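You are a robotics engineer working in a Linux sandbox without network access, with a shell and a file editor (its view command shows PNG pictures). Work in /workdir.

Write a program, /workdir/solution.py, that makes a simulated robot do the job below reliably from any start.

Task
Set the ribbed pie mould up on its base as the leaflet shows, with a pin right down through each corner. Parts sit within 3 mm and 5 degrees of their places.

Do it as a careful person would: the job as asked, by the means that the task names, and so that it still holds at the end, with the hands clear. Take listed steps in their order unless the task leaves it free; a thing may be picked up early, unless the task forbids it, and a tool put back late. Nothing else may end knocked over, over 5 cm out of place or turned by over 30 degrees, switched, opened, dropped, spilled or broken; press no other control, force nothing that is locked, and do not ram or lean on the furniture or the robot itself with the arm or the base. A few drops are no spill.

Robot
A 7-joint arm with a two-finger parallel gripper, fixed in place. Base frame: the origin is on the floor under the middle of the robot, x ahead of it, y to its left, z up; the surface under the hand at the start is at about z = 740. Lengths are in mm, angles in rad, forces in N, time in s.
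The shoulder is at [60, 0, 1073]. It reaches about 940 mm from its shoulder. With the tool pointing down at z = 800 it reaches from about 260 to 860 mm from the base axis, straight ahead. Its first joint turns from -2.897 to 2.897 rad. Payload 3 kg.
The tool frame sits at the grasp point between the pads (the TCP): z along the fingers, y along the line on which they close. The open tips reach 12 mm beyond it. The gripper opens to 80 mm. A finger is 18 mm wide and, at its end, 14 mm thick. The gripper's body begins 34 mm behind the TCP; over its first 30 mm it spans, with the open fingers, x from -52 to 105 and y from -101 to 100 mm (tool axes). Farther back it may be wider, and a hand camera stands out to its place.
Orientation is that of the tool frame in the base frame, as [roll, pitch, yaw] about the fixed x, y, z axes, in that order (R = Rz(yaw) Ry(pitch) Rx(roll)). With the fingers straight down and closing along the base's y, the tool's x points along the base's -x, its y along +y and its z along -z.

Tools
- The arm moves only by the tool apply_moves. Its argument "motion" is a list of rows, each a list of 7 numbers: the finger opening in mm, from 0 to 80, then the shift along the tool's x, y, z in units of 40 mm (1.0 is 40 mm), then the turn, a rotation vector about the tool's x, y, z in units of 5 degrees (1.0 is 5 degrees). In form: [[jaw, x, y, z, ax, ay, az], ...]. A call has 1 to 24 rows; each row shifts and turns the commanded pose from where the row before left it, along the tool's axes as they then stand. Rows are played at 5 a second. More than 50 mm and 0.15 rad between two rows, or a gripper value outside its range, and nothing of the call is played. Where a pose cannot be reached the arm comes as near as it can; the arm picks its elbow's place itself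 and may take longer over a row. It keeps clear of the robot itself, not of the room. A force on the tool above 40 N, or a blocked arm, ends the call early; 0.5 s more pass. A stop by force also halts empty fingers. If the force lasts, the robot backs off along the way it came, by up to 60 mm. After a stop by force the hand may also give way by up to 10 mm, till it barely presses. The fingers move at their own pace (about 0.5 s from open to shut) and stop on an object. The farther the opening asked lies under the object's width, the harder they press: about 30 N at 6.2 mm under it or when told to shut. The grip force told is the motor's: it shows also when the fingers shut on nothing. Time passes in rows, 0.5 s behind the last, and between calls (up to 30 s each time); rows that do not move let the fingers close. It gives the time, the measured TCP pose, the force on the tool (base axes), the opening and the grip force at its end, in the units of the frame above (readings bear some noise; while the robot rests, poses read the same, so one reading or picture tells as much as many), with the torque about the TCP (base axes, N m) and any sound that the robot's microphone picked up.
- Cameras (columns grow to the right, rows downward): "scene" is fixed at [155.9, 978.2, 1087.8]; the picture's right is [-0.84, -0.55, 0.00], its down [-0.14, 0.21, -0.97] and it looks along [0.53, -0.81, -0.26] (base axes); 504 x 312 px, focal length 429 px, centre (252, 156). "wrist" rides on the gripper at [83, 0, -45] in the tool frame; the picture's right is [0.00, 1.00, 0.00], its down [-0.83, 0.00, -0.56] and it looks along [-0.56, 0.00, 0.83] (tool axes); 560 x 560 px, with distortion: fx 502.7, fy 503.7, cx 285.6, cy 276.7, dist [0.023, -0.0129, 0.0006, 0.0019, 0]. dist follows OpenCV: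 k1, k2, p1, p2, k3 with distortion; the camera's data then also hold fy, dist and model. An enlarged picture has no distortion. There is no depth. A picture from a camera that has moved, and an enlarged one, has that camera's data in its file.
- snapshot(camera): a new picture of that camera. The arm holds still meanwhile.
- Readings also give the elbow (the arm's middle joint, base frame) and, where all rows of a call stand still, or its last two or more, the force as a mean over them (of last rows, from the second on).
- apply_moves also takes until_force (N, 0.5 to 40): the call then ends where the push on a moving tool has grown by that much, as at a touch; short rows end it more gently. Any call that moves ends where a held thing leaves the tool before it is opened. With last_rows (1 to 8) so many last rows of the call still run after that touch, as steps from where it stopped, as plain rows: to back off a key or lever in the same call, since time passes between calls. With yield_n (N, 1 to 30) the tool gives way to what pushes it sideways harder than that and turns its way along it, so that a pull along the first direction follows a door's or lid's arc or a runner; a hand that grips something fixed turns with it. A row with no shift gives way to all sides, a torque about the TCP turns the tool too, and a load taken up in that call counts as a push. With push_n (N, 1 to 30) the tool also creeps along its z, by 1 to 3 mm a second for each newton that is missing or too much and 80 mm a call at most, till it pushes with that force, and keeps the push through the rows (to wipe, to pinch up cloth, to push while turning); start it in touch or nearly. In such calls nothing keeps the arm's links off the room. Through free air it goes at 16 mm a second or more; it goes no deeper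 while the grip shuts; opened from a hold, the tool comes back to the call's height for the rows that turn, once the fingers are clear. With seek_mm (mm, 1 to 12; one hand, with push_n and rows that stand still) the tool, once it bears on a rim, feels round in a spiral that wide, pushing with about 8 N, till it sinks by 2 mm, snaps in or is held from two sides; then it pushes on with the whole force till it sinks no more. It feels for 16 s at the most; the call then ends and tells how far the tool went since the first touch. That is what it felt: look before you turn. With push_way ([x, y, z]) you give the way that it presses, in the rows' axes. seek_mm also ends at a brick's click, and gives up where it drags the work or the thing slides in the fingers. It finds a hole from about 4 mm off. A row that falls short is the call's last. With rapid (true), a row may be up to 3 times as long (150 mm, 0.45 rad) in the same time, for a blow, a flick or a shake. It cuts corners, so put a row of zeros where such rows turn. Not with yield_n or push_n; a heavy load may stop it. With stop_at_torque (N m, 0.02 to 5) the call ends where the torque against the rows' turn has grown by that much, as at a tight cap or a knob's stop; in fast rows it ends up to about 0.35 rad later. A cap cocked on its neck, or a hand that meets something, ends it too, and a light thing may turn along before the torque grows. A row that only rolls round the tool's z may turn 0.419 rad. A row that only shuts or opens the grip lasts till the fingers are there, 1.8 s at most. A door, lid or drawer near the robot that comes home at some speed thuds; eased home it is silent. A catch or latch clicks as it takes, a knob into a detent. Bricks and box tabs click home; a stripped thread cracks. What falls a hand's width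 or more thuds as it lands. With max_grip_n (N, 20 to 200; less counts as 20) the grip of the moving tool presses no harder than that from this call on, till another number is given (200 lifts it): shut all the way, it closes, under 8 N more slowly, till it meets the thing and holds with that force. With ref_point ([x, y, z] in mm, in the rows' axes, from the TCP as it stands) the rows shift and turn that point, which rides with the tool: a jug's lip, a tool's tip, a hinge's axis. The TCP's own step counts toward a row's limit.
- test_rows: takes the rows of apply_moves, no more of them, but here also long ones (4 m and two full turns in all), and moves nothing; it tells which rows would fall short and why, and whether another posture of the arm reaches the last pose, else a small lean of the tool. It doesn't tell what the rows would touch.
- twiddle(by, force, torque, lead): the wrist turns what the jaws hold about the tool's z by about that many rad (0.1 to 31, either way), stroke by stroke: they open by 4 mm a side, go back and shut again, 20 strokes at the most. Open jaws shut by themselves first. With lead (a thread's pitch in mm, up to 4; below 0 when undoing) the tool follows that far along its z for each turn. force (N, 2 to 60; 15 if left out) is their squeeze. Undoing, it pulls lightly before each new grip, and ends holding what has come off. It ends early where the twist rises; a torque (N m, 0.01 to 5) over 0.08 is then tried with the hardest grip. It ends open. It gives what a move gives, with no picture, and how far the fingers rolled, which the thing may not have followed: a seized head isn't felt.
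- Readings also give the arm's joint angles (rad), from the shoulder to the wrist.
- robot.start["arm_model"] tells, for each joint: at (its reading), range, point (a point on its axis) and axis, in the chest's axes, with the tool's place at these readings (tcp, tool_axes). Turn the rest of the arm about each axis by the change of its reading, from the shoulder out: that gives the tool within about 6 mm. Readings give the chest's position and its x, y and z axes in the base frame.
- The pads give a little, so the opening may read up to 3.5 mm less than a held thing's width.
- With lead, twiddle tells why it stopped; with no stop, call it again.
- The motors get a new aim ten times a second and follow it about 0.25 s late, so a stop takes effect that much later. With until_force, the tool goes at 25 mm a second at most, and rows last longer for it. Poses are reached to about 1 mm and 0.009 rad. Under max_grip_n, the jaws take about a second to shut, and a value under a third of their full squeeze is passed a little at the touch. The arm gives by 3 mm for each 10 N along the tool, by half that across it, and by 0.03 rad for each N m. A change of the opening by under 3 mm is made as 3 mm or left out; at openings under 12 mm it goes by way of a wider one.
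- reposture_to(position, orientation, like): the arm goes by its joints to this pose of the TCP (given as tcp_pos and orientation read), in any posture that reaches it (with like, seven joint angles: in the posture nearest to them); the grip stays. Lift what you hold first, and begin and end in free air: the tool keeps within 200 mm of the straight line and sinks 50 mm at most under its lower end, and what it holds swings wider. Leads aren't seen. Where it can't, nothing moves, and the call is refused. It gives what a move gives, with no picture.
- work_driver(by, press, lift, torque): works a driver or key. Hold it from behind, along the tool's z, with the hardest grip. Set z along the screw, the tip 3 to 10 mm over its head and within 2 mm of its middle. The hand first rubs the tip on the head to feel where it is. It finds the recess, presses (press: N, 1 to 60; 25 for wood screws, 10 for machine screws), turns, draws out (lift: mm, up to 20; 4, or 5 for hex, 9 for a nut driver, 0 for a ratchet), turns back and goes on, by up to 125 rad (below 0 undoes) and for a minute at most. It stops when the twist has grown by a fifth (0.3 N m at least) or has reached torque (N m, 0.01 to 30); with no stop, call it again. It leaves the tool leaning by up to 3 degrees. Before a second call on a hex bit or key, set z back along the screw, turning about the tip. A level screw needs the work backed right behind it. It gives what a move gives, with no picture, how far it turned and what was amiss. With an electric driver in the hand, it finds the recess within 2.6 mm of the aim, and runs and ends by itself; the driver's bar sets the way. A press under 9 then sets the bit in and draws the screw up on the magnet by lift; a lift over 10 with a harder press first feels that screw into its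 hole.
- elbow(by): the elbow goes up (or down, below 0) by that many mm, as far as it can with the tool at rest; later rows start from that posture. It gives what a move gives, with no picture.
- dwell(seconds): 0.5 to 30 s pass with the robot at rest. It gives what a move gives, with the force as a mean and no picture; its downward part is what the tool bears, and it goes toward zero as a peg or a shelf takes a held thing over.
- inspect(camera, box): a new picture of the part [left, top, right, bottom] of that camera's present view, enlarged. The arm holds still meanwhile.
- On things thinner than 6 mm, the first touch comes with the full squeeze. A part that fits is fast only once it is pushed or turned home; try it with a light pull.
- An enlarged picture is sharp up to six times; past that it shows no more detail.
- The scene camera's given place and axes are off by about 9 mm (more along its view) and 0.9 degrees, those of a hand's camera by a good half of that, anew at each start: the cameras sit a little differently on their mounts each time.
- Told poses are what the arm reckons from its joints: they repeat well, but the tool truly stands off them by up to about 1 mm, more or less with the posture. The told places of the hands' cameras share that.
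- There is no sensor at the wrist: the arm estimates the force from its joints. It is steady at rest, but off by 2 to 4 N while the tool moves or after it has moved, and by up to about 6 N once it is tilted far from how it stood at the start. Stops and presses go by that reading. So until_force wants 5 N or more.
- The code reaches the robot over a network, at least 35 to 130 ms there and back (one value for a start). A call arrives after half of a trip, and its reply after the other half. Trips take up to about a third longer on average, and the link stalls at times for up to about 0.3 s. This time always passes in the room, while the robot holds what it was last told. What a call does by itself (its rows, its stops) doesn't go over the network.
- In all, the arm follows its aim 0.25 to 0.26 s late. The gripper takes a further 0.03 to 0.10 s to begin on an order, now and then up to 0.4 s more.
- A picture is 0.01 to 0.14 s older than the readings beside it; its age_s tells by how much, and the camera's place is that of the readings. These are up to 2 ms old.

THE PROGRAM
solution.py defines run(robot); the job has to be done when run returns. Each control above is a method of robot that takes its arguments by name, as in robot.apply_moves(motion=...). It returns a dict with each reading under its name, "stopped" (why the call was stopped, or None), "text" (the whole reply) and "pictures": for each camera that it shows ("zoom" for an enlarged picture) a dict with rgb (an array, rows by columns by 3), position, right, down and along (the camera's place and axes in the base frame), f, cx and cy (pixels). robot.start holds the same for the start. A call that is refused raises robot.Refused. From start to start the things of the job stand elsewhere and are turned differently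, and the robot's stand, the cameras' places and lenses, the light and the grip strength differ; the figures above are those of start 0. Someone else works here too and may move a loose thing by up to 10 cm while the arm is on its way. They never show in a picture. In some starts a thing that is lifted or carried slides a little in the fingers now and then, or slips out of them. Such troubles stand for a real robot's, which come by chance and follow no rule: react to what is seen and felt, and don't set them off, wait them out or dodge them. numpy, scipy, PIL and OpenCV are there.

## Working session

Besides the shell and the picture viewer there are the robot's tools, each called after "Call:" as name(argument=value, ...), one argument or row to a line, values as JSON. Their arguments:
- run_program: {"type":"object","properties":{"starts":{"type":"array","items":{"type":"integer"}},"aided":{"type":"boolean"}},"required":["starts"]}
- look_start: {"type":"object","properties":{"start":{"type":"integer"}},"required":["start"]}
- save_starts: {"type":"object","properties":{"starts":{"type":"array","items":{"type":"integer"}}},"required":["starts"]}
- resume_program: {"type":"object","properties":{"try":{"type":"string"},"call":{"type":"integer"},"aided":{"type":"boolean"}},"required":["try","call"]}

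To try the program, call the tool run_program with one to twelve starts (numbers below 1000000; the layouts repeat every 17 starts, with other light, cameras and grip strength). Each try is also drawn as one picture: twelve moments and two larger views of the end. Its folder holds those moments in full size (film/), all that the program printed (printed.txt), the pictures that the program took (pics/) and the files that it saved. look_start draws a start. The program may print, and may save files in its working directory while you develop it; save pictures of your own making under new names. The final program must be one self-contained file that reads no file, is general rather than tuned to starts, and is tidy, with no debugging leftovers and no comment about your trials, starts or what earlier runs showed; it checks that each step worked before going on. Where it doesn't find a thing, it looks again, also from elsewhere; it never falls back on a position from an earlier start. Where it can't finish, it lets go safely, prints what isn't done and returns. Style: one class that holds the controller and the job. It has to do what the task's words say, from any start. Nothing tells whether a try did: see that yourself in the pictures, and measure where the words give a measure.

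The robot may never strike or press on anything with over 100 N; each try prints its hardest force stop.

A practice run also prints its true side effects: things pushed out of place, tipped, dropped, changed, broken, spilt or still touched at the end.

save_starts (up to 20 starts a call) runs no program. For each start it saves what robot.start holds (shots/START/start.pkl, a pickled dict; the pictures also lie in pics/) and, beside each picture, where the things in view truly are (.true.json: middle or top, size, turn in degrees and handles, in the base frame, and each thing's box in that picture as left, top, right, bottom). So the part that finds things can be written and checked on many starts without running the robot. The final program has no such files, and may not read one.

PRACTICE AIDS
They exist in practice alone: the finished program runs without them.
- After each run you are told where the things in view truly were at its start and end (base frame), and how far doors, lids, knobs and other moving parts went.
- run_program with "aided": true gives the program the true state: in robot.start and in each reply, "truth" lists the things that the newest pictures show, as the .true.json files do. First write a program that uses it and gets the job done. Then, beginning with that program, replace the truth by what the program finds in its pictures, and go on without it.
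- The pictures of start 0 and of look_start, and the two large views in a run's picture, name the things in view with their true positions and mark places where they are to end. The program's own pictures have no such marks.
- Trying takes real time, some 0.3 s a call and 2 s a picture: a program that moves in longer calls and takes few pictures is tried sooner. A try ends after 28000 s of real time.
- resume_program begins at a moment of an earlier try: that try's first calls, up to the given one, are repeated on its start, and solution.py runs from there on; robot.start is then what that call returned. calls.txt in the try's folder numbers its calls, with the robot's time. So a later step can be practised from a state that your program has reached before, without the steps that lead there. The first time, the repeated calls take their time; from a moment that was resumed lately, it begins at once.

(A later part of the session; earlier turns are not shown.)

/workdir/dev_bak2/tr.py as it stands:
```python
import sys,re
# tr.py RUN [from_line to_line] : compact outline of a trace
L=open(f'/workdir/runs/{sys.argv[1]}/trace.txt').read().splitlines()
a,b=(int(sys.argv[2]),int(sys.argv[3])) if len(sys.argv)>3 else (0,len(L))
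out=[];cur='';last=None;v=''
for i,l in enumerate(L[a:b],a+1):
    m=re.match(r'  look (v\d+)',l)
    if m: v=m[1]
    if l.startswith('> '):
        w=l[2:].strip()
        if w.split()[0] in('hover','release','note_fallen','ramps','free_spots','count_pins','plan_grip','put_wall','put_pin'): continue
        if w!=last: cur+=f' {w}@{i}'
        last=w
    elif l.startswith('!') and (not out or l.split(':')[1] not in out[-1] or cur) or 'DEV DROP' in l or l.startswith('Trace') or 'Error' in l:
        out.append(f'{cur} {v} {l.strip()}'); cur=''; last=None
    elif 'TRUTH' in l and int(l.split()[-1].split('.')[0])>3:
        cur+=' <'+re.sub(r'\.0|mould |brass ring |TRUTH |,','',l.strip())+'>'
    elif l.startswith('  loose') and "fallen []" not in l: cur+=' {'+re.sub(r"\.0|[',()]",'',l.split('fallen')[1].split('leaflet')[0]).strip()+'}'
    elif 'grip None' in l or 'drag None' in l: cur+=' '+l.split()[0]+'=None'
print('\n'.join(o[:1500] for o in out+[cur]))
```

Call:
run_program(
  starts=[0,1,2,3,4,13],
  aided=true,
)

```text
start 0: the program ran to its end; ended at 2449 s after 1452 calls; force stops 0; side effects: none; picture: runs/028_start0/film.png
truly, at the start (base frame, mm): mould base middle [560.0, 241.0, 744.0], turned -21.0 degrees; mould end middle [440.0, 73.0, 771.0], turned -92.0 degrees; mould side middle [533.0, 512.0, 771.0], turned -56.0 degrees; mould end middle [580.0, 19.0, 771.0], turned -94.0 degrees; mould side middle [705.0, 503.0, 771.0], turned -89.0 degrees; brass ring pin middle [675.0, 61.0, 790.0], turned -77.0 degrees; brass ring pin middle [686.0, 18.0, 790.0], turned -77.0 degrees; brass ring pin middle [695.0, -26.0, 790.0], turned -77.0 degrees; brass ring pin middle [706.0, -70.0, 790.0], turned -77.0 degrees
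truly, at the end (base frame, mm): mould base middle [560.0, 241.0, 744.0], turned -21.0 degrees; mould end middle [476.0, 274.0, 774.0], turned 68.0 degrees; mould side middle [573.0, 276.0, 774.0], turned -21.0 degrees; mould end middle [645.0, 210.0, 774.0], turned 69.0 degrees; mould side middle [548.0, 207.0, 774.0], turned -21.0 degrees; brass ring pin middle [675.0, 63.0, 790.0], turned -77.0 degrees; brass ring pin middle [685.0, 19.0, 790.0], turned -77.0 degrees; brass ring pin middle [693.0, -26.0, 790.0], turned -77.0 degrees; brass ring pin middle [707.0, 148.0, 742.0], turned -10.0 degrees; pin holder middle [689.0, -4.0, 758.0], turned -77.0 degrees; leaflet middle [884.0, 286.0, 873.0], turned -99.0 degrees
Setback: the pin slipped out of the fingers.
Not done: 4 pin(s) not in place.
SCORE 4/8 worst [210.5, 56.0, 90.0]
dev drops 1

start 1: the program ran to its end; ended at 2559 s after 1523 calls; force stops 0; side effects: none; picture: runs/028_start1/film.png
truly, at the start (base frame, mm): mould base middle [619.0, 313.0, 744.0], turned -155.0 degrees; mould end middle [695.0, 57.0, 771.0], turned -92.0 degrees; mould side middle [533.0, 570.0, 771.0], turned -88.0 degrees; mould end middle [556.0, 115.0, 771.0], turned -51.0 degrees; mould side middle [677.0, 538.0, 771.0], turned -85.0 degrees; brass ring pin middle [810.0, 168.0, 790.0], turned -77.0 degrees; brass ring pin middle [821.0, 124.0, 790.0], turned -77.0 degrees; brass ring pin middle [830.0, 80.0, 790.0], turned -77.0 degrees; brass ring pin middle [841.0, 36.0, 790.0], turned -77.0 degrees
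truly, at the end (base frame, mm): mould base middle [619.0, 313.0, 744.0], turned -155.0 degrees; mould end middle [700.0, 352.0, 774.0], turned -64.0 degrees; mould side middle [696.0, 58.0, 771.0], turned -91.0 degrees; mould end middle [537.0, 275.0, 774.0], turned -66.0 degrees; mould side middle [603.0, 346.0, 774.0], turned -155.0 degrees; brass ring pin middle [810.0, 169.0, 790.0], turned -77.0 degrees; brass ring pin middle [821.0, 124.0, 790.0], turned 103.0 degrees; brass ring pin middle [831.0, 78.0, 790.0], turned -77.0 degrees; pin holder middle [825.0, 102.0, 758.0], turned -77.0 degrees
Setback: the pin slipped out of the fingers.
Setback: the pin is not where it was.
Setback: the pin is not where it was.
Setback: the side is not where it was.
Not done: 1 side(s), 4 pin(s) not in place.
SCORE 3/8 worst [266.6, 82.0, 90.0]
dev drops 2

start 2: the program ran to its end; ended at 2501 s after 1465 calls; force stops 0; side effects: none; picture: runs/028_start2/film.png
truly, at the start (base frame, mm): mould base middle [620.0, 324.0, 744.0], turned 177.0 degrees; mould end middle [536.0, 180.0, 771.0], turned -123.0 degrees; mould side middle [455.0, 500.0, 771.0], turned -54.0 degrees; mould end middle [555.0, 60.0, 771.0], turned -64.0 degrees; mould side middle [683.0, 592.0, 771.0], turned -113.0 degrees; brass ring pin middle [676.0, 153.0, 790.0], turned -78.0 degrees; brass ring pin middle [686.0, 109.0, 790.0], turned -78.0 degrees; brass ring pin middle [695.0, 65.0, 790.0], turned -78.0 degrees; brass ring pin middle [706.0, 22.0, 790.0], turned -78.0 degrees; pin holder middle [690.0, 86.0, 758.0], turned -78.0 degrees
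truly, at the end (base frame, mm): mould base middle [620.0, 323.0, 744.0], turned 177.0 degrees; mould end middle [530.0, 329.0, 774.0], turned -95.0 degrees; mould side middle [623.0, 359.0, 774.0], turned -3.0 degrees; mould end middle [710.0, 319.0, 774.0], turned 87.0 degrees; mould side middle [555.0, 60.0, 771.0], turned -64.0 degrees; brass ring pin middle [683.0, 109.0, 790.0], turned -77.0 degrees; brass ring pin middle [571.0, 192.0, 742.0], turned -43.0 degrees; brass ring pin middle [674.0, 152.0, 790.0], turned -77.0 degrees; brass ring pin middle [589.0, 131.0, 742.0], turned -105.0 degrees; pin holder middle [690.0, 87.0, 758.0], turned -77.0 degrees
Setback: the pin slipped out of the fingers.
Setback: the pin slipped out of the fingers.
Not done: 1 side(s), 4 pin(s) not in place.
SCORE 3/8 worst [249.9, 78.0, 90.0]
dev drops 2

start 3: the program ran to its end; ended at 520 s after 317 calls; force stops 0; side effects: none; picture: runs/028_start3/film.png
truly, at the start (base frame, mm): mould base middle [556.0, 213.0, 744.0], turned 155.0 degrees; mould end middle [524.0, 46.0, 771.0], turned -84.0 degrees; mould side middle [616.0, 490.0, 771.0], turned -96.0 degrees; mould end middle [471.0, -18.0, 771.0], turned -73.0 degrees; mould side middle [766.0, 329.0, 771.0], turned -70.0 degrees; brass ring pin middle [676.0, 16.0, 790.0], turned -64.0 degrees; brass ring pin middle [696.0, -25.0, 790.0], turned -64.0 degrees; brass ring pin middle [715.0, -66.0, 790.0], turned -64.0 degrees; brass ring pin middle [735.0, -106.0, 790.0], turned -64.0 degrees
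truly, at the end (base frame, mm): mould base middle [556.0, 213.0, 744.0], turned 155.0 degrees; mould end middle [638.0, 175.0, 774.0], turned -115.0 degrees; mould side middle [541.0, 181.0, 774.0], turned -25.0 degrees; mould end middle [475.0, 252.0, 774.0], turned -115.0 degrees; mould side middle [571.0, 246.0, 774.0], turned -26.0 degrees; brass ring pin middle [489.0, 285.0, 787.0], turned 155.0 degrees; brass ring pin middle [652.0, 207.0, 787.0], turned -25.0 degrees; brass ring pin middle [622.0, 142.0, 787.0], turned -25.0 degrees; brass ring pin middle [460.0, 219.0, 787.0], turned -26.0 degrees; pin holder middle [704.0, -45.0, 758.0], turned -65.0 degrees
Setback: the pin slipped out of the fingers.
Setback: the pin slipped out of the fingers.
The mould is set up.
SCORE 8/8 worst [1.5, 1.0, 2.0]
dev drops 2

start 4: the program ran to its end; ended at 2436 s after 1410 calls; force stops 0; side effects: none; picture: runs/028_start4/film.png
truly, at the start (base frame, mm): mould base middle [584.0, 276.0, 744.0], turned 6.0 degrees; mould end middle [522.0, 141.0, 771.0], turned -127.0 degrees; mould side middle [548.0, 518.0, 771.0], turned -58.0 degrees; mould end middle [589.0, 58.0, 771.0], turned -89.0 degrees; mould side middle [708.0, 552.0, 771.0], turned -64.0 degrees; brass ring pin middle [669.0, 99.0, 790.0], turned -70.0 degrees
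truly, at the end (base frame, mm): mould base middle [585.0, 275.0, 744.0], turned 7.0 degrees; mould end middle [495.0, 264.0, 774.0], turned -85.0 degrees; mould side middle [589.0, 239.0, 774.0], turned -173.0 degrees; mould end middle [674.0, 286.0, 774.0], turned 97.0 degrees; mould side middle [581.0, 311.0, 774.0], turned -173.0 degrees; brass ring pin middle [715.0, -31.0, 790.0], turned -97.0 degrees; brass ring pin middle [613.0, 149.0, 742.0], turned -17.0 degrees; brass ring pin middle [688.0, 55.0, 790.0], turned 109.0 degrees; brass ring pin middle [555.0, 30.0, 742.0], turned -98.0 degrees; pin holder middle [694.0, 32.0, 758.0], turned -71.0 degrees; leaflet middle [936.0, 200.0, 873.0], turned -106.0 degrees
Setback: the end slipped out of the fingers.
Setback: the pin slipped out of the fingers.
Setback: the pin slipped out of the fingers.
Setback: the pin slipped out of the fingers.
Setback: the pin slipped out of the fingers.
Setback: the side slipped out of the fingers.
Setback: the side slipped out of the fingers.
Setback: the side slipped out of the fingers.
Setback: the side slipped out of the fingers.
Setback: the side slipped out of the fingers.
Setback: the side slipped out of the fingers.
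Not done: 4 pin(s) not in place.
SCORE 4/8 worst [283.6, 76.0, 90.0]
dev drops 2

start 13: the program ran to its end; ended at 2079 s after 1412 calls; force stops 0; side effects: none; picture: runs/028_start13/film.png
truly, at the start (base frame, mm): mould base middle [682.0, 258.0, 744.0], turned 149.0 degrees; mould end middle [481.0, 23.0, 771.0], turned -61.0 degrees; mould side middle [558.0, 534.0, 771.0], turned -89.0 degrees; mould end middle [582.0, 48.0, 771.0], turned -63.0 degrees; mould side middle [757.0, 496.0, 771.0], turned -58.0 degrees; brass ring pin middle [760.0, 95.0, 790.0], turned -123.0 degrees; brass ring pin middle [735.0, 57.0, 790.0], turned -123.0 degrees; brass ring pin middle [710.0, 20.0, 790.0], turned -123.0 degrees; brass ring pin middle [686.0, -18.0, 790.0], turned -123.0 degrees
truly, at the end (base frame, mm): mould base middle [682.0, 258.0, 744.0], turned 149.0 degrees; mould end middle [605.0, 304.0, 774.0], turned -122.0 degrees; mould side middle [481.0, 22.0, 771.0], turned -62.0 degrees; mould end middle [526.0, 47.0, 771.0], turned 118.0 degrees; mould side middle [583.0, 48.0, 771.0], turned 117.0 degrees; brass ring pin middle [761.0, 95.0, 790.0], turned -119.0 degrees; brass ring pin middle [736.0, 57.0, 790.0], turned -123.0 degrees; brass ring pin middle [709.0, 21.0, 790.0], turned -123.0 degrees; brass ring pin middle [710.0, 101.0, 742.0], turned -49.0 degrees; pin holder middle [722.0, 38.0, 758.0], turned -123.0 degrees; leaflet middle [1016.0, 195.0, 873.0], turned -90.0 degrees
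Setback: the pin slipped out of the fingers.
Not done: 1 end(s), 2 side(s), 4 pin(s) not in place.
SCORE 1/8 worst [274.6, 88.0, 90.0]
dev drops 1
```

```bash
cd /workdir && for k in 0 1 2 4 13; do echo == $k; python dev/tr.py 028_start$k | tail -n +2 | cut -c1-620 | head -4; done
```

```text
== 0
 v49 ! hover: the pin slipped out of the fingers
 regroup@358 check@359 <pin [684 161 742] -34 90> seek@378 {[pin [703 188 742]]} grip=None hook@408 pick pin@409 take@419 seek@448 {[pin [703 188 741]]} grip=None hook@482 seek@495 {[pin [703 188 741]]} grip=None hook@530 seek@542 <pin [707 150 742] -11 90> {[pin [713 182 741]]} grip=None hook@577 seek@588 <pin [731 150 742] 14 90> {[pin [724 182 741]]} grip=None hook@623 seek@635 {[pin [724 182 741]]} grip=None hook@670 seek@682 {[pin [724 182 742]]} grip=None hook@716 seek@727 {[pin [713 180 742]]} grip=None set_aside@759 grip=None take_out@779 take@784 set_aside@798 pick side@812 take@820 check@865 grip=None t
== 1
 v56 ! hover: the pin slipped out of the fingers
 regroup@427 check@428 <pin [755 386 742] 172 90> seek@448 {[pin [750 354 741]]} grip=None hook@477 pick pin@478 take@488 seek@514 survey@542 PIN=None {[pin [758 388 753]]} {[pin [758 388 753]]} grip=None hook=None hook@607 seek@619 survey@646 {[pin [727 410 803]]} {[pin [727 410 803]]} check@729 stand_up@749 take@750 v109 ! take: the pin is not where it was
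 regroup@756 check@757 seek@777 {[pin [750 354 741]]} grip=None hook@807 pick pin@808 take@818 seek@843 {[pin [764 276 825]]} check@907 stand_up@931 take@932 v129 ! take: the pin is not where it was
 regroup@939 check@940 seek@962 {[pin [750 354 741]]} grip=None hook@991 take_out@992 take@997 seek@1024 <pin [793 368 742] 122 90> {[pin [765 350 741]]} grip=None hook@1060 seek@1071 <pin [802 325 742] 70 90> {[pin [772 336 741]]} grip=None hook@1106 seek@1117 {[pin [772 336 741]]} grip=None hook@1151 seek@1162 {[pin [772 336 741]]} grip=None hook@1196 seek@1207 <pin [802 369 742] 123 90> {[pin [775 351 741]]} grip=None set_aside@1240 grip=None take_out@1260 take@1265 set_aside@1282 grip=None take_out@1302 take@1307 set_aside@1324 grip=None take_out@1345 take@1350 set_aside@1366 pick side@1380 take@1388 check@14
== 2
 v49 ! hover: the pin slipped out of the fingers
 regroup@362 check@363 <pin [675 91 778] 8 90> seek@382 {[pin [671 124 778]]} grip=None hook@411 pick pin@412 take@422 seek@447 {[pin [671 124 778]]} grip=None hook@481 seek@493 {[pin [672 124 778]]} grip=None hook@527 seek@537 <pin [625 84 742] -11 90> {[pin [632 116 742]]} grip=None hook@572 seek@583 {[pin [632 116 741]]} grip=None hook@617 seek@628 {[pin [632 116 742]]} grip=None hook@662 seek@673 <pin [592 106 742] -73 90> {[pin [624 115 741]]} grip=None hook@709 seek@721 <pin [589 131 742] -105 90> {[pin [621 123 742]]} grip=None check@787 grip=None pick pin@807 take@817 grip=None v108 ** DEV DROP at row 2
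 v108 ! hover: the pin slipped out of the fingers
 regroup@841 check@842 <pin [616 179 742] 6 90> {[pin [621 123 742]]} seek@862 {[pin [621 123 742] pin [613 211 742]]} grip=None grip=None hook@895 pick pin@896 take@906 seek@931 {[pin [621 123 742] pin [613 211 741]]} grip=None grip=None hook@970 seek@983 {[pin [621 123 742] pin [613 211 741]]} grip=None grip=None hook@1021 seek@1032 <pin [592 180 742] -20 90> {[pin [621 123 742] pin [603 211 742]]} grip=None hook@1072 seek@1084 <pin [571 192 742] -43 90> {[pin [621 123 742] pin [594 216 742]]} grip=None set_aside@1122 grip=None grip=None take_out@1146 take@1151 set_aside@1168 grip=None grip=None take_out@1192 t
== 4
 regroup@154 check@157 seek@167 pick end@171 take@178 check@222 pick side@232 take@239 check@286 pick side@298 take@305 check@352 pick pin@366 take@376 v55 ** DEV DROP at row 4
 v55 ! hover: the pin slipped out of the fingers
 regroup@398 check@399 seek@417 <pin [563 33 742] -99 90> {[pin [596 27 741]]} grip=None hook@447 pick pin@448 take@458 v65 ** DEV DROP at row 0
 v65 ! hook: the pin slipped out of the fingers
== 13
 v49 ! hover: the pin slipped out of the fingers
 regroup@362 check@363 <pin [705 150 742] -107 90> seek@382 {[pin [737 140 741]]} grip=None hook@411 pick pin@412 take@422 seek@447 {[pin [737 140 742]]} grip=None hook@481 seek@493 {[pin [737 140 741]]} grip=None hook@527 seek@538 <pin [702 124 742] -82 90> {[pin [735 128 742]]} grip=None hook@573 seek@584 <pin [710 101 742] -49 90> {[pin [735 122 741]]} grip=None set_aside@617 grip=None take_out@637 take@642 set_aside@657 grip=None take_out@675 take@680 set_aside@696 grip=None take_out@714 take@719 set_aside@737 grip=None take_out@755 take@760 set_aside@777 grip=None pick end@795 take@803 check@848 grip=None ta
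```

```bash
cd /workdir && sed -n 400,448p runs/028_start0/trace.txt | cut -c1-210; sed -n 482,494p runs/028_start0/trace.txt | cut -c1-210
```

```text
  PIN ('centre', [684.3, 160.7, 741.7], 'tilt', 90.0, 'roll', 1.0, 'sup', 0.94)
  loose [('pin', [695.0, -25.0, 822.0]), ('pin', [685.0, 19.0, 822.0]), ('pin', [675.0, 62.0, 822.0])] fallen [('pin', [703.0, 188.0, 742.0])] leaflet True
> ramps pin
  n 11 cpu 0.0
> plan_grip  
  grip None cpu 0.0
> plan_hook pin
  hook ([703.0, 188.0, 742.0], [0.0, 130.0, 0.0]) cpu 0.7
> hook 
> pick pin
> count_pins
  #176 t300.6 travel<look_from rows 22 [625.4, -24.8, 981.2] F [-0.9, 1.5, 0.5] op 80.0 q [0.1, 0.2, -0.1, 2.1, 0.0, 0.9, -0.3]  
  look v56 #177
   fit ring_at v56 ring_outline sup 0.00 n 62 d [0.0, 0.0, 0.0] [0.0, 0.0, -0.0] eff 0.0
   fit ring_at v56 ring_outline sup 1.00 n 62 d [1.57, -1.69, 0.08] [0.0, 0.0, 0.01] eff 1.0
   fit ring_at v56 ring_outline sup 1.00 n 62 d [1.56, -1.6, 0.08] [0.0, 0.0, 0.03] eff 0.9
   fit ring_at v56 ring_outline sup 1.00 n 62 d [1.55, -1.53, 0.08] [0.0, 0.0, 0.02] eff 0.9
> plan_grip  
  grip ([695.0, -25.0, 825.0], [0.0, 0.0, 3.0], 'lean', [-1.0, -0.0, 0.0], 'reach', 167.31, 'op', 24.4) cpu 7.5
> take 
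  #178 t311.8 travel<reach rows 14 [694.8, -25.3, 915.5] F [-1.8, 1.2, 0.0] op 24.8 q [-0.0, 0.4, 0.0, 1.9, -0.0, 0.8, -1.8]  
  look v57 #179
   fit track_holder v57 box_outline sup 0.87 n 108 d [-0.47, 0.23, 0.22] [0.0, 0.0, 0.17] eff 0.2
  #180 t315.0 glide<take rows 6 [694.9, -25.2, 855.5] F [-1.1, 1.0, 2.0] op 24.8 q [-0.0, 0.5, 0.0, 1.9, -0.1, 0.7, -1.8]  
  look v58 #181
   fit track_holder v58 box_outline sup 0.94 n 96 d [0.34, 0.14, 0.1] [0.0, 0.0, 0.05] eff 0.0
  #182 t317.0 glide<take rows 3 [694.5, -24.5, 826.4] F [-0.4, 2.3, -0.1] op 24.8 q [-0.1, 0.6, 0.0, 1.9, -0.0, 0.7, -1.8]  
  look v59 #183
   fit track_holder v59 box_outline sup 0.87 n 74 d [-0.18, 0.2, 0.08] [0.0, 0.0, -0.07] eff 0.0
  #184 t318.4 settle<settle rows 3 [693.9, -26.5, 825.4] F [-1.5, 1.6, 0.2] op 24.8 q [-0.0, 0.6, 0.0, 1.9, -0.1, 0.6, -1.8]  
  #185 t319.6 settle<settle rows 3 [694.9, -24.8, 825.1] F [-0.7, 0.1, 0.5] op 24.8 q [-0.0, 0.6, 0.0, 1.9, -0.1, 0.6, -1.8]  
  #186 t320.9 settle<settle rows 3 [694.8, -26.0, 825.8] F [-0.7, 1.9, 1.0] op 24.8 q [-0.1, 0.6, 0.0, 1.9, -0.1, 0.7, -1.8]  
  #187 t322.1 settle<settle rows 3 [694.7, -25.5, 825.4] F [-0.9, 1.1, -1.3] op 24.8 q [-0.0, 0.6, 0.0, 1.9, -0.1, 0.6, -1.8]  
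   settled [[0.17, -0.04, -0.12]]
  #188 t323.5 jaws<take rows 3 [694.6, -25.6, 825.1] F [-0.7, 1.0, -1.4] op 4.4 q [-0.0, 0.6, 0.0, 1.9, -0.1, 0.6, -1.8]  
  #189 t325.0 glide<take rows 4 [693.6, -24.4, 860.2] F [0.5, 0.8, 1.0] op 4.4 q [-0.1, 0.5, 0.0, 1.9, -0.1, 0.7, -1.8]  
  #190 t326.2 glide<take rows 3 [692.9, -23.0, 929.1] F [-1.1, 1.7, -0.7] op 4.4 q [-0.1, 0.4, 0.0, 1.9, -0.1, 0.8, -1.8]  
  #191 t330.8 travel<reach rows 17 [702.5, 188.0, 924.5] F [-1.5, 0.3, 0.5] op 4.4 q [0.4, 0.5, -0.1, 1.7, 0.1, 0.9, 0.2]  
  look v60 #192
   inhand truth-est [0.1, 0.0, 0.6] tilt 0 yaw 0.4
   fit measure_held v60 point_outline sup 0.94 n 39 d [0.0, -0.12, 1.19] [0.13, 0.0, 0.0] eff 0.0
   fit measure_held v60 point_outline sup 0.94 n 39 d [0.04, -0.06, 0.04] [0.07, -0.56, 0.0] eff 0.1
  #193 t335.6 glide<touch_down rows 10 [702.9, 188.0, 828.5] F [-1.7, 1.1, 0.7] op 4.4 q [0.4, 0.7, -0.1, 1.7, 0.1, 0.7, 0.2]  
  #194 t338.0 glide<touch_down rows 17 [703.1, 188.3, 823.6] F [-2.2, -0.8, 0.3] op 4.4 q [0.4, 0.7, -0.1, 1.7, 0.1, 0.8, 0.2] STOP stopped in row 9: the force on the tool changed by as much a 
  #195 t338.9 glide<rise rows 1 [703.0, 188.2, 824.8] F [-1.6, -0.5, -0.4] op 4.4 q [0.4, 0.7, -0.1, 1.7, 0.1, 0.8, 0.2]  
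  #196 t344.3 glide<hook rows 24 [703.4, 303.5, 824.2] F [-1.0, 1.0, 1.3] op 4.4 q [0.5, 0.8, -0.1, 1.5, 0.1, 0.8, 0.4]  
  #197 t345.6 glide<hook rows 3 [703.8, 318.0, 824.5] F [-2.2, 1.7, -0.3] op 4.4 q [0.5, 0.8, -0.1, 1.5, 0.1, 0.9, 0.4]  
  #198 t347.2 glide<rise rows 5 [703.9, 317.4, 929.5] F [-0.9, 0.6, 0.5] op 4.4 q [0.5, 0.7, -0.1, 1.4, 0.1, 1.0, 0.4]  
> seek
> hook 
  #209 t377.3 travel<reach rows 24 [702.4, 187.3, 954.8] F [-1.6, 1.1, -0.6] op 4.4 q [0.5, 0.5, -0.2, 1.7, 0.1, 1.0, 0.2]  
  #210 t378.2 travel<reach rows 1 [702.8, 187.3, 925.4] F [1.0, 1.8, 1.7] op 4.4 q [0.5, 0.5, -0.2, 1.7, 0.1, 0.9, 0.2]  
  look v66 #211
   inhand truth-est [-0.4, -0.5, 1.0] tilt 1 yaw -0.4
   fit measure_held v66 point_outline sup 0.96 n 39 d [-0.0, -0.05, 0.98] [0.12, 0.0, 0.0] eff 0.0
   fit measure_held v66 point_outline sup 0.96 n 39 d [0.03, -0.07, 0.03] [0.09, -0.46, -0.0] eff 0.1
  #212 t382.9 glide<touch_down rows 10 [702.3, 187.4, 827.0] F [-1.9, -0.1, 0.3] op 4.4 q [0.4, 0.7, -0.2, 1.7, 0.2, 0.8, 0.2]  
  #213 t385.1 glide<touch_down rows 16 [703.0, 188.0, 823.8] F [-1.2, 0.9, -0.4] op 4.4 q [0.4, 0.7, -0.2, 1.7, 0.2, 0.7, 0.2] STOP stopped in row 8: the force on the tool changed by as much a 
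  #214 t386.0 glide<rise rows 1 [702.9, 187.7, 824.6] F [-0.7, 0.4, -1.0] op 4.4 q [0.4, 0.7, -0.2, 1.7, 0.2, 0.8, 0.2]  
  #215 t391.4 glide<hook rows 24 [702.7, 307.8, 824.3] F [-1.9, 0.9, 1.2] op 4.4 q [0.6, 0.8, -0.1, 1.5, 0.1, 0.9, 0.4]  
  #216 t392.5 glide<hook rows 2 [702.7, 317.5, 824.0] F [-0.9, 0.1, 0.5] op 4.4 q [0.6, 0.8, -0.1, 1.5, 0.1, 0.9, 0.4]  
  #217 t394.1 glide<rise rows 5 [703.1, 317.4, 929.4] F [-0.6, 1.1, -1.4] op 4.4 q [0.6, 0.7, -0.2, 1.4, 0.1, 1.0, 0.4]  
```

```bash
cd /workdir && grep -h -A1 "STOP" runs/028_start3/trace.txt | grep -v '^--' | cut -c1-125 | sed -E 's/ q \[.*//' | head -50; grep -h "touch_down.*STOP" runs/028_start[0124]/trace.txt | sed -E 's/.*rows [0-9]+ \[[^,]*, [^,]*, ([0-9.]+)\] F \[[^,]*, [^,]*, ([-0-9.]+)\].*row ([0-9]+).*/\1 \2/' | awk '$1>815 && $1<830' | tr '\n' ';'; grep "#194" -A3 runs/028_start0/calls.txt | head; grep -n "^194" runs/028_start0/calls.txt | cut -c1-600
```

```text
  #56 t85.6 glide<rise rows 13 [638.6, 174.9, 793.8] F [-0.6, 0.0, 1.4] op 3.5
   height 1.44 xy [-0.3, 0.54]
  #86 t128.6 glide<rise rows 14 [475.3, 251.5, 793.2] F [-0.4, -0.4, 3.1] op 3.5
   height 1.59 xy [-0.51, 0.18]
  #116 t171.2 glide<rise rows 14 [598.4, 233.7, 792.7] F [0.0, 2.2, 1.5] op 3.5
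   height 0.65 xy [0.51, 0.96]
  #146 t214.3 glide<rise rows 13 [567.3, 168.9, 792.9] F [-1.1, 0.6, 1.6] op 3.5
   height 0.7 xy [0.36, 0.25]
  #214 t350.6 glide<touch_down rows 10 [755.0, -120.5, 854.4] F [0.9, -1.2, 0.2] op 4.3
  #215 t351.4 glide<rise rows 1 [754.4, -119.9, 855.5] F [1.0, -0.7, -1.8] op 4.3
  #226 t374.1 glide<rise rows 14 [622.6, 143.6, 823.4] F [-0.4, 0.7, 0.9] op 4.3
   height 1.24 xy [0.03, -0.81]
  #258 t426.7 glide<rise rows 13 [459.4, 221.0, 823.3] F [0.6, 0.0, 1.7] op 4.3
   height 0.39 xy [-0.31, -0.98]
  #285 t469.4 glide<rise rows 14 [652.8, 209.1, 822.4] F [-0.6, 0.9, 0.1] op 4.3
   height 0.12 xy [0.97, -0.16]
  #311 t512.0 glide<rise rows 15 [489.2, 286.4, 822.8] F [1.2, 0.5, -0.7] op 4.3
   height -1.58 xy [0.54, 0.02]
823.6 0.3;823.8 -0.4;819.4 0.2;819.5 -0.1;823.9 0.8;824.0 2.0;819.9 1.1;825.9 1.2;824.2 1.0;818.2 0.9;823.5 0.9;818.8 1.4;818.8 1.6;824.7 1.0;824.6 2.0;818.6 2.0;826.2 1.7;825.0 1.6;827.4 1.5;824.6 1.5;824.5 2.8;820.0 2.2;820.1 1.5;823.4 1.2;823.8 0.7;819.3 1.3;819.5 4.7;825.5 1.5;825.6 1.1;823.6 2.9;819.2 1.4;819.2 2.6;827.3 3.3;827.6 2.1;819.8 1.0;820.0 3.2;815.9 0.6;816.4 0.3;824.8 -0.2;194:194 338.0 s apply_moves
```

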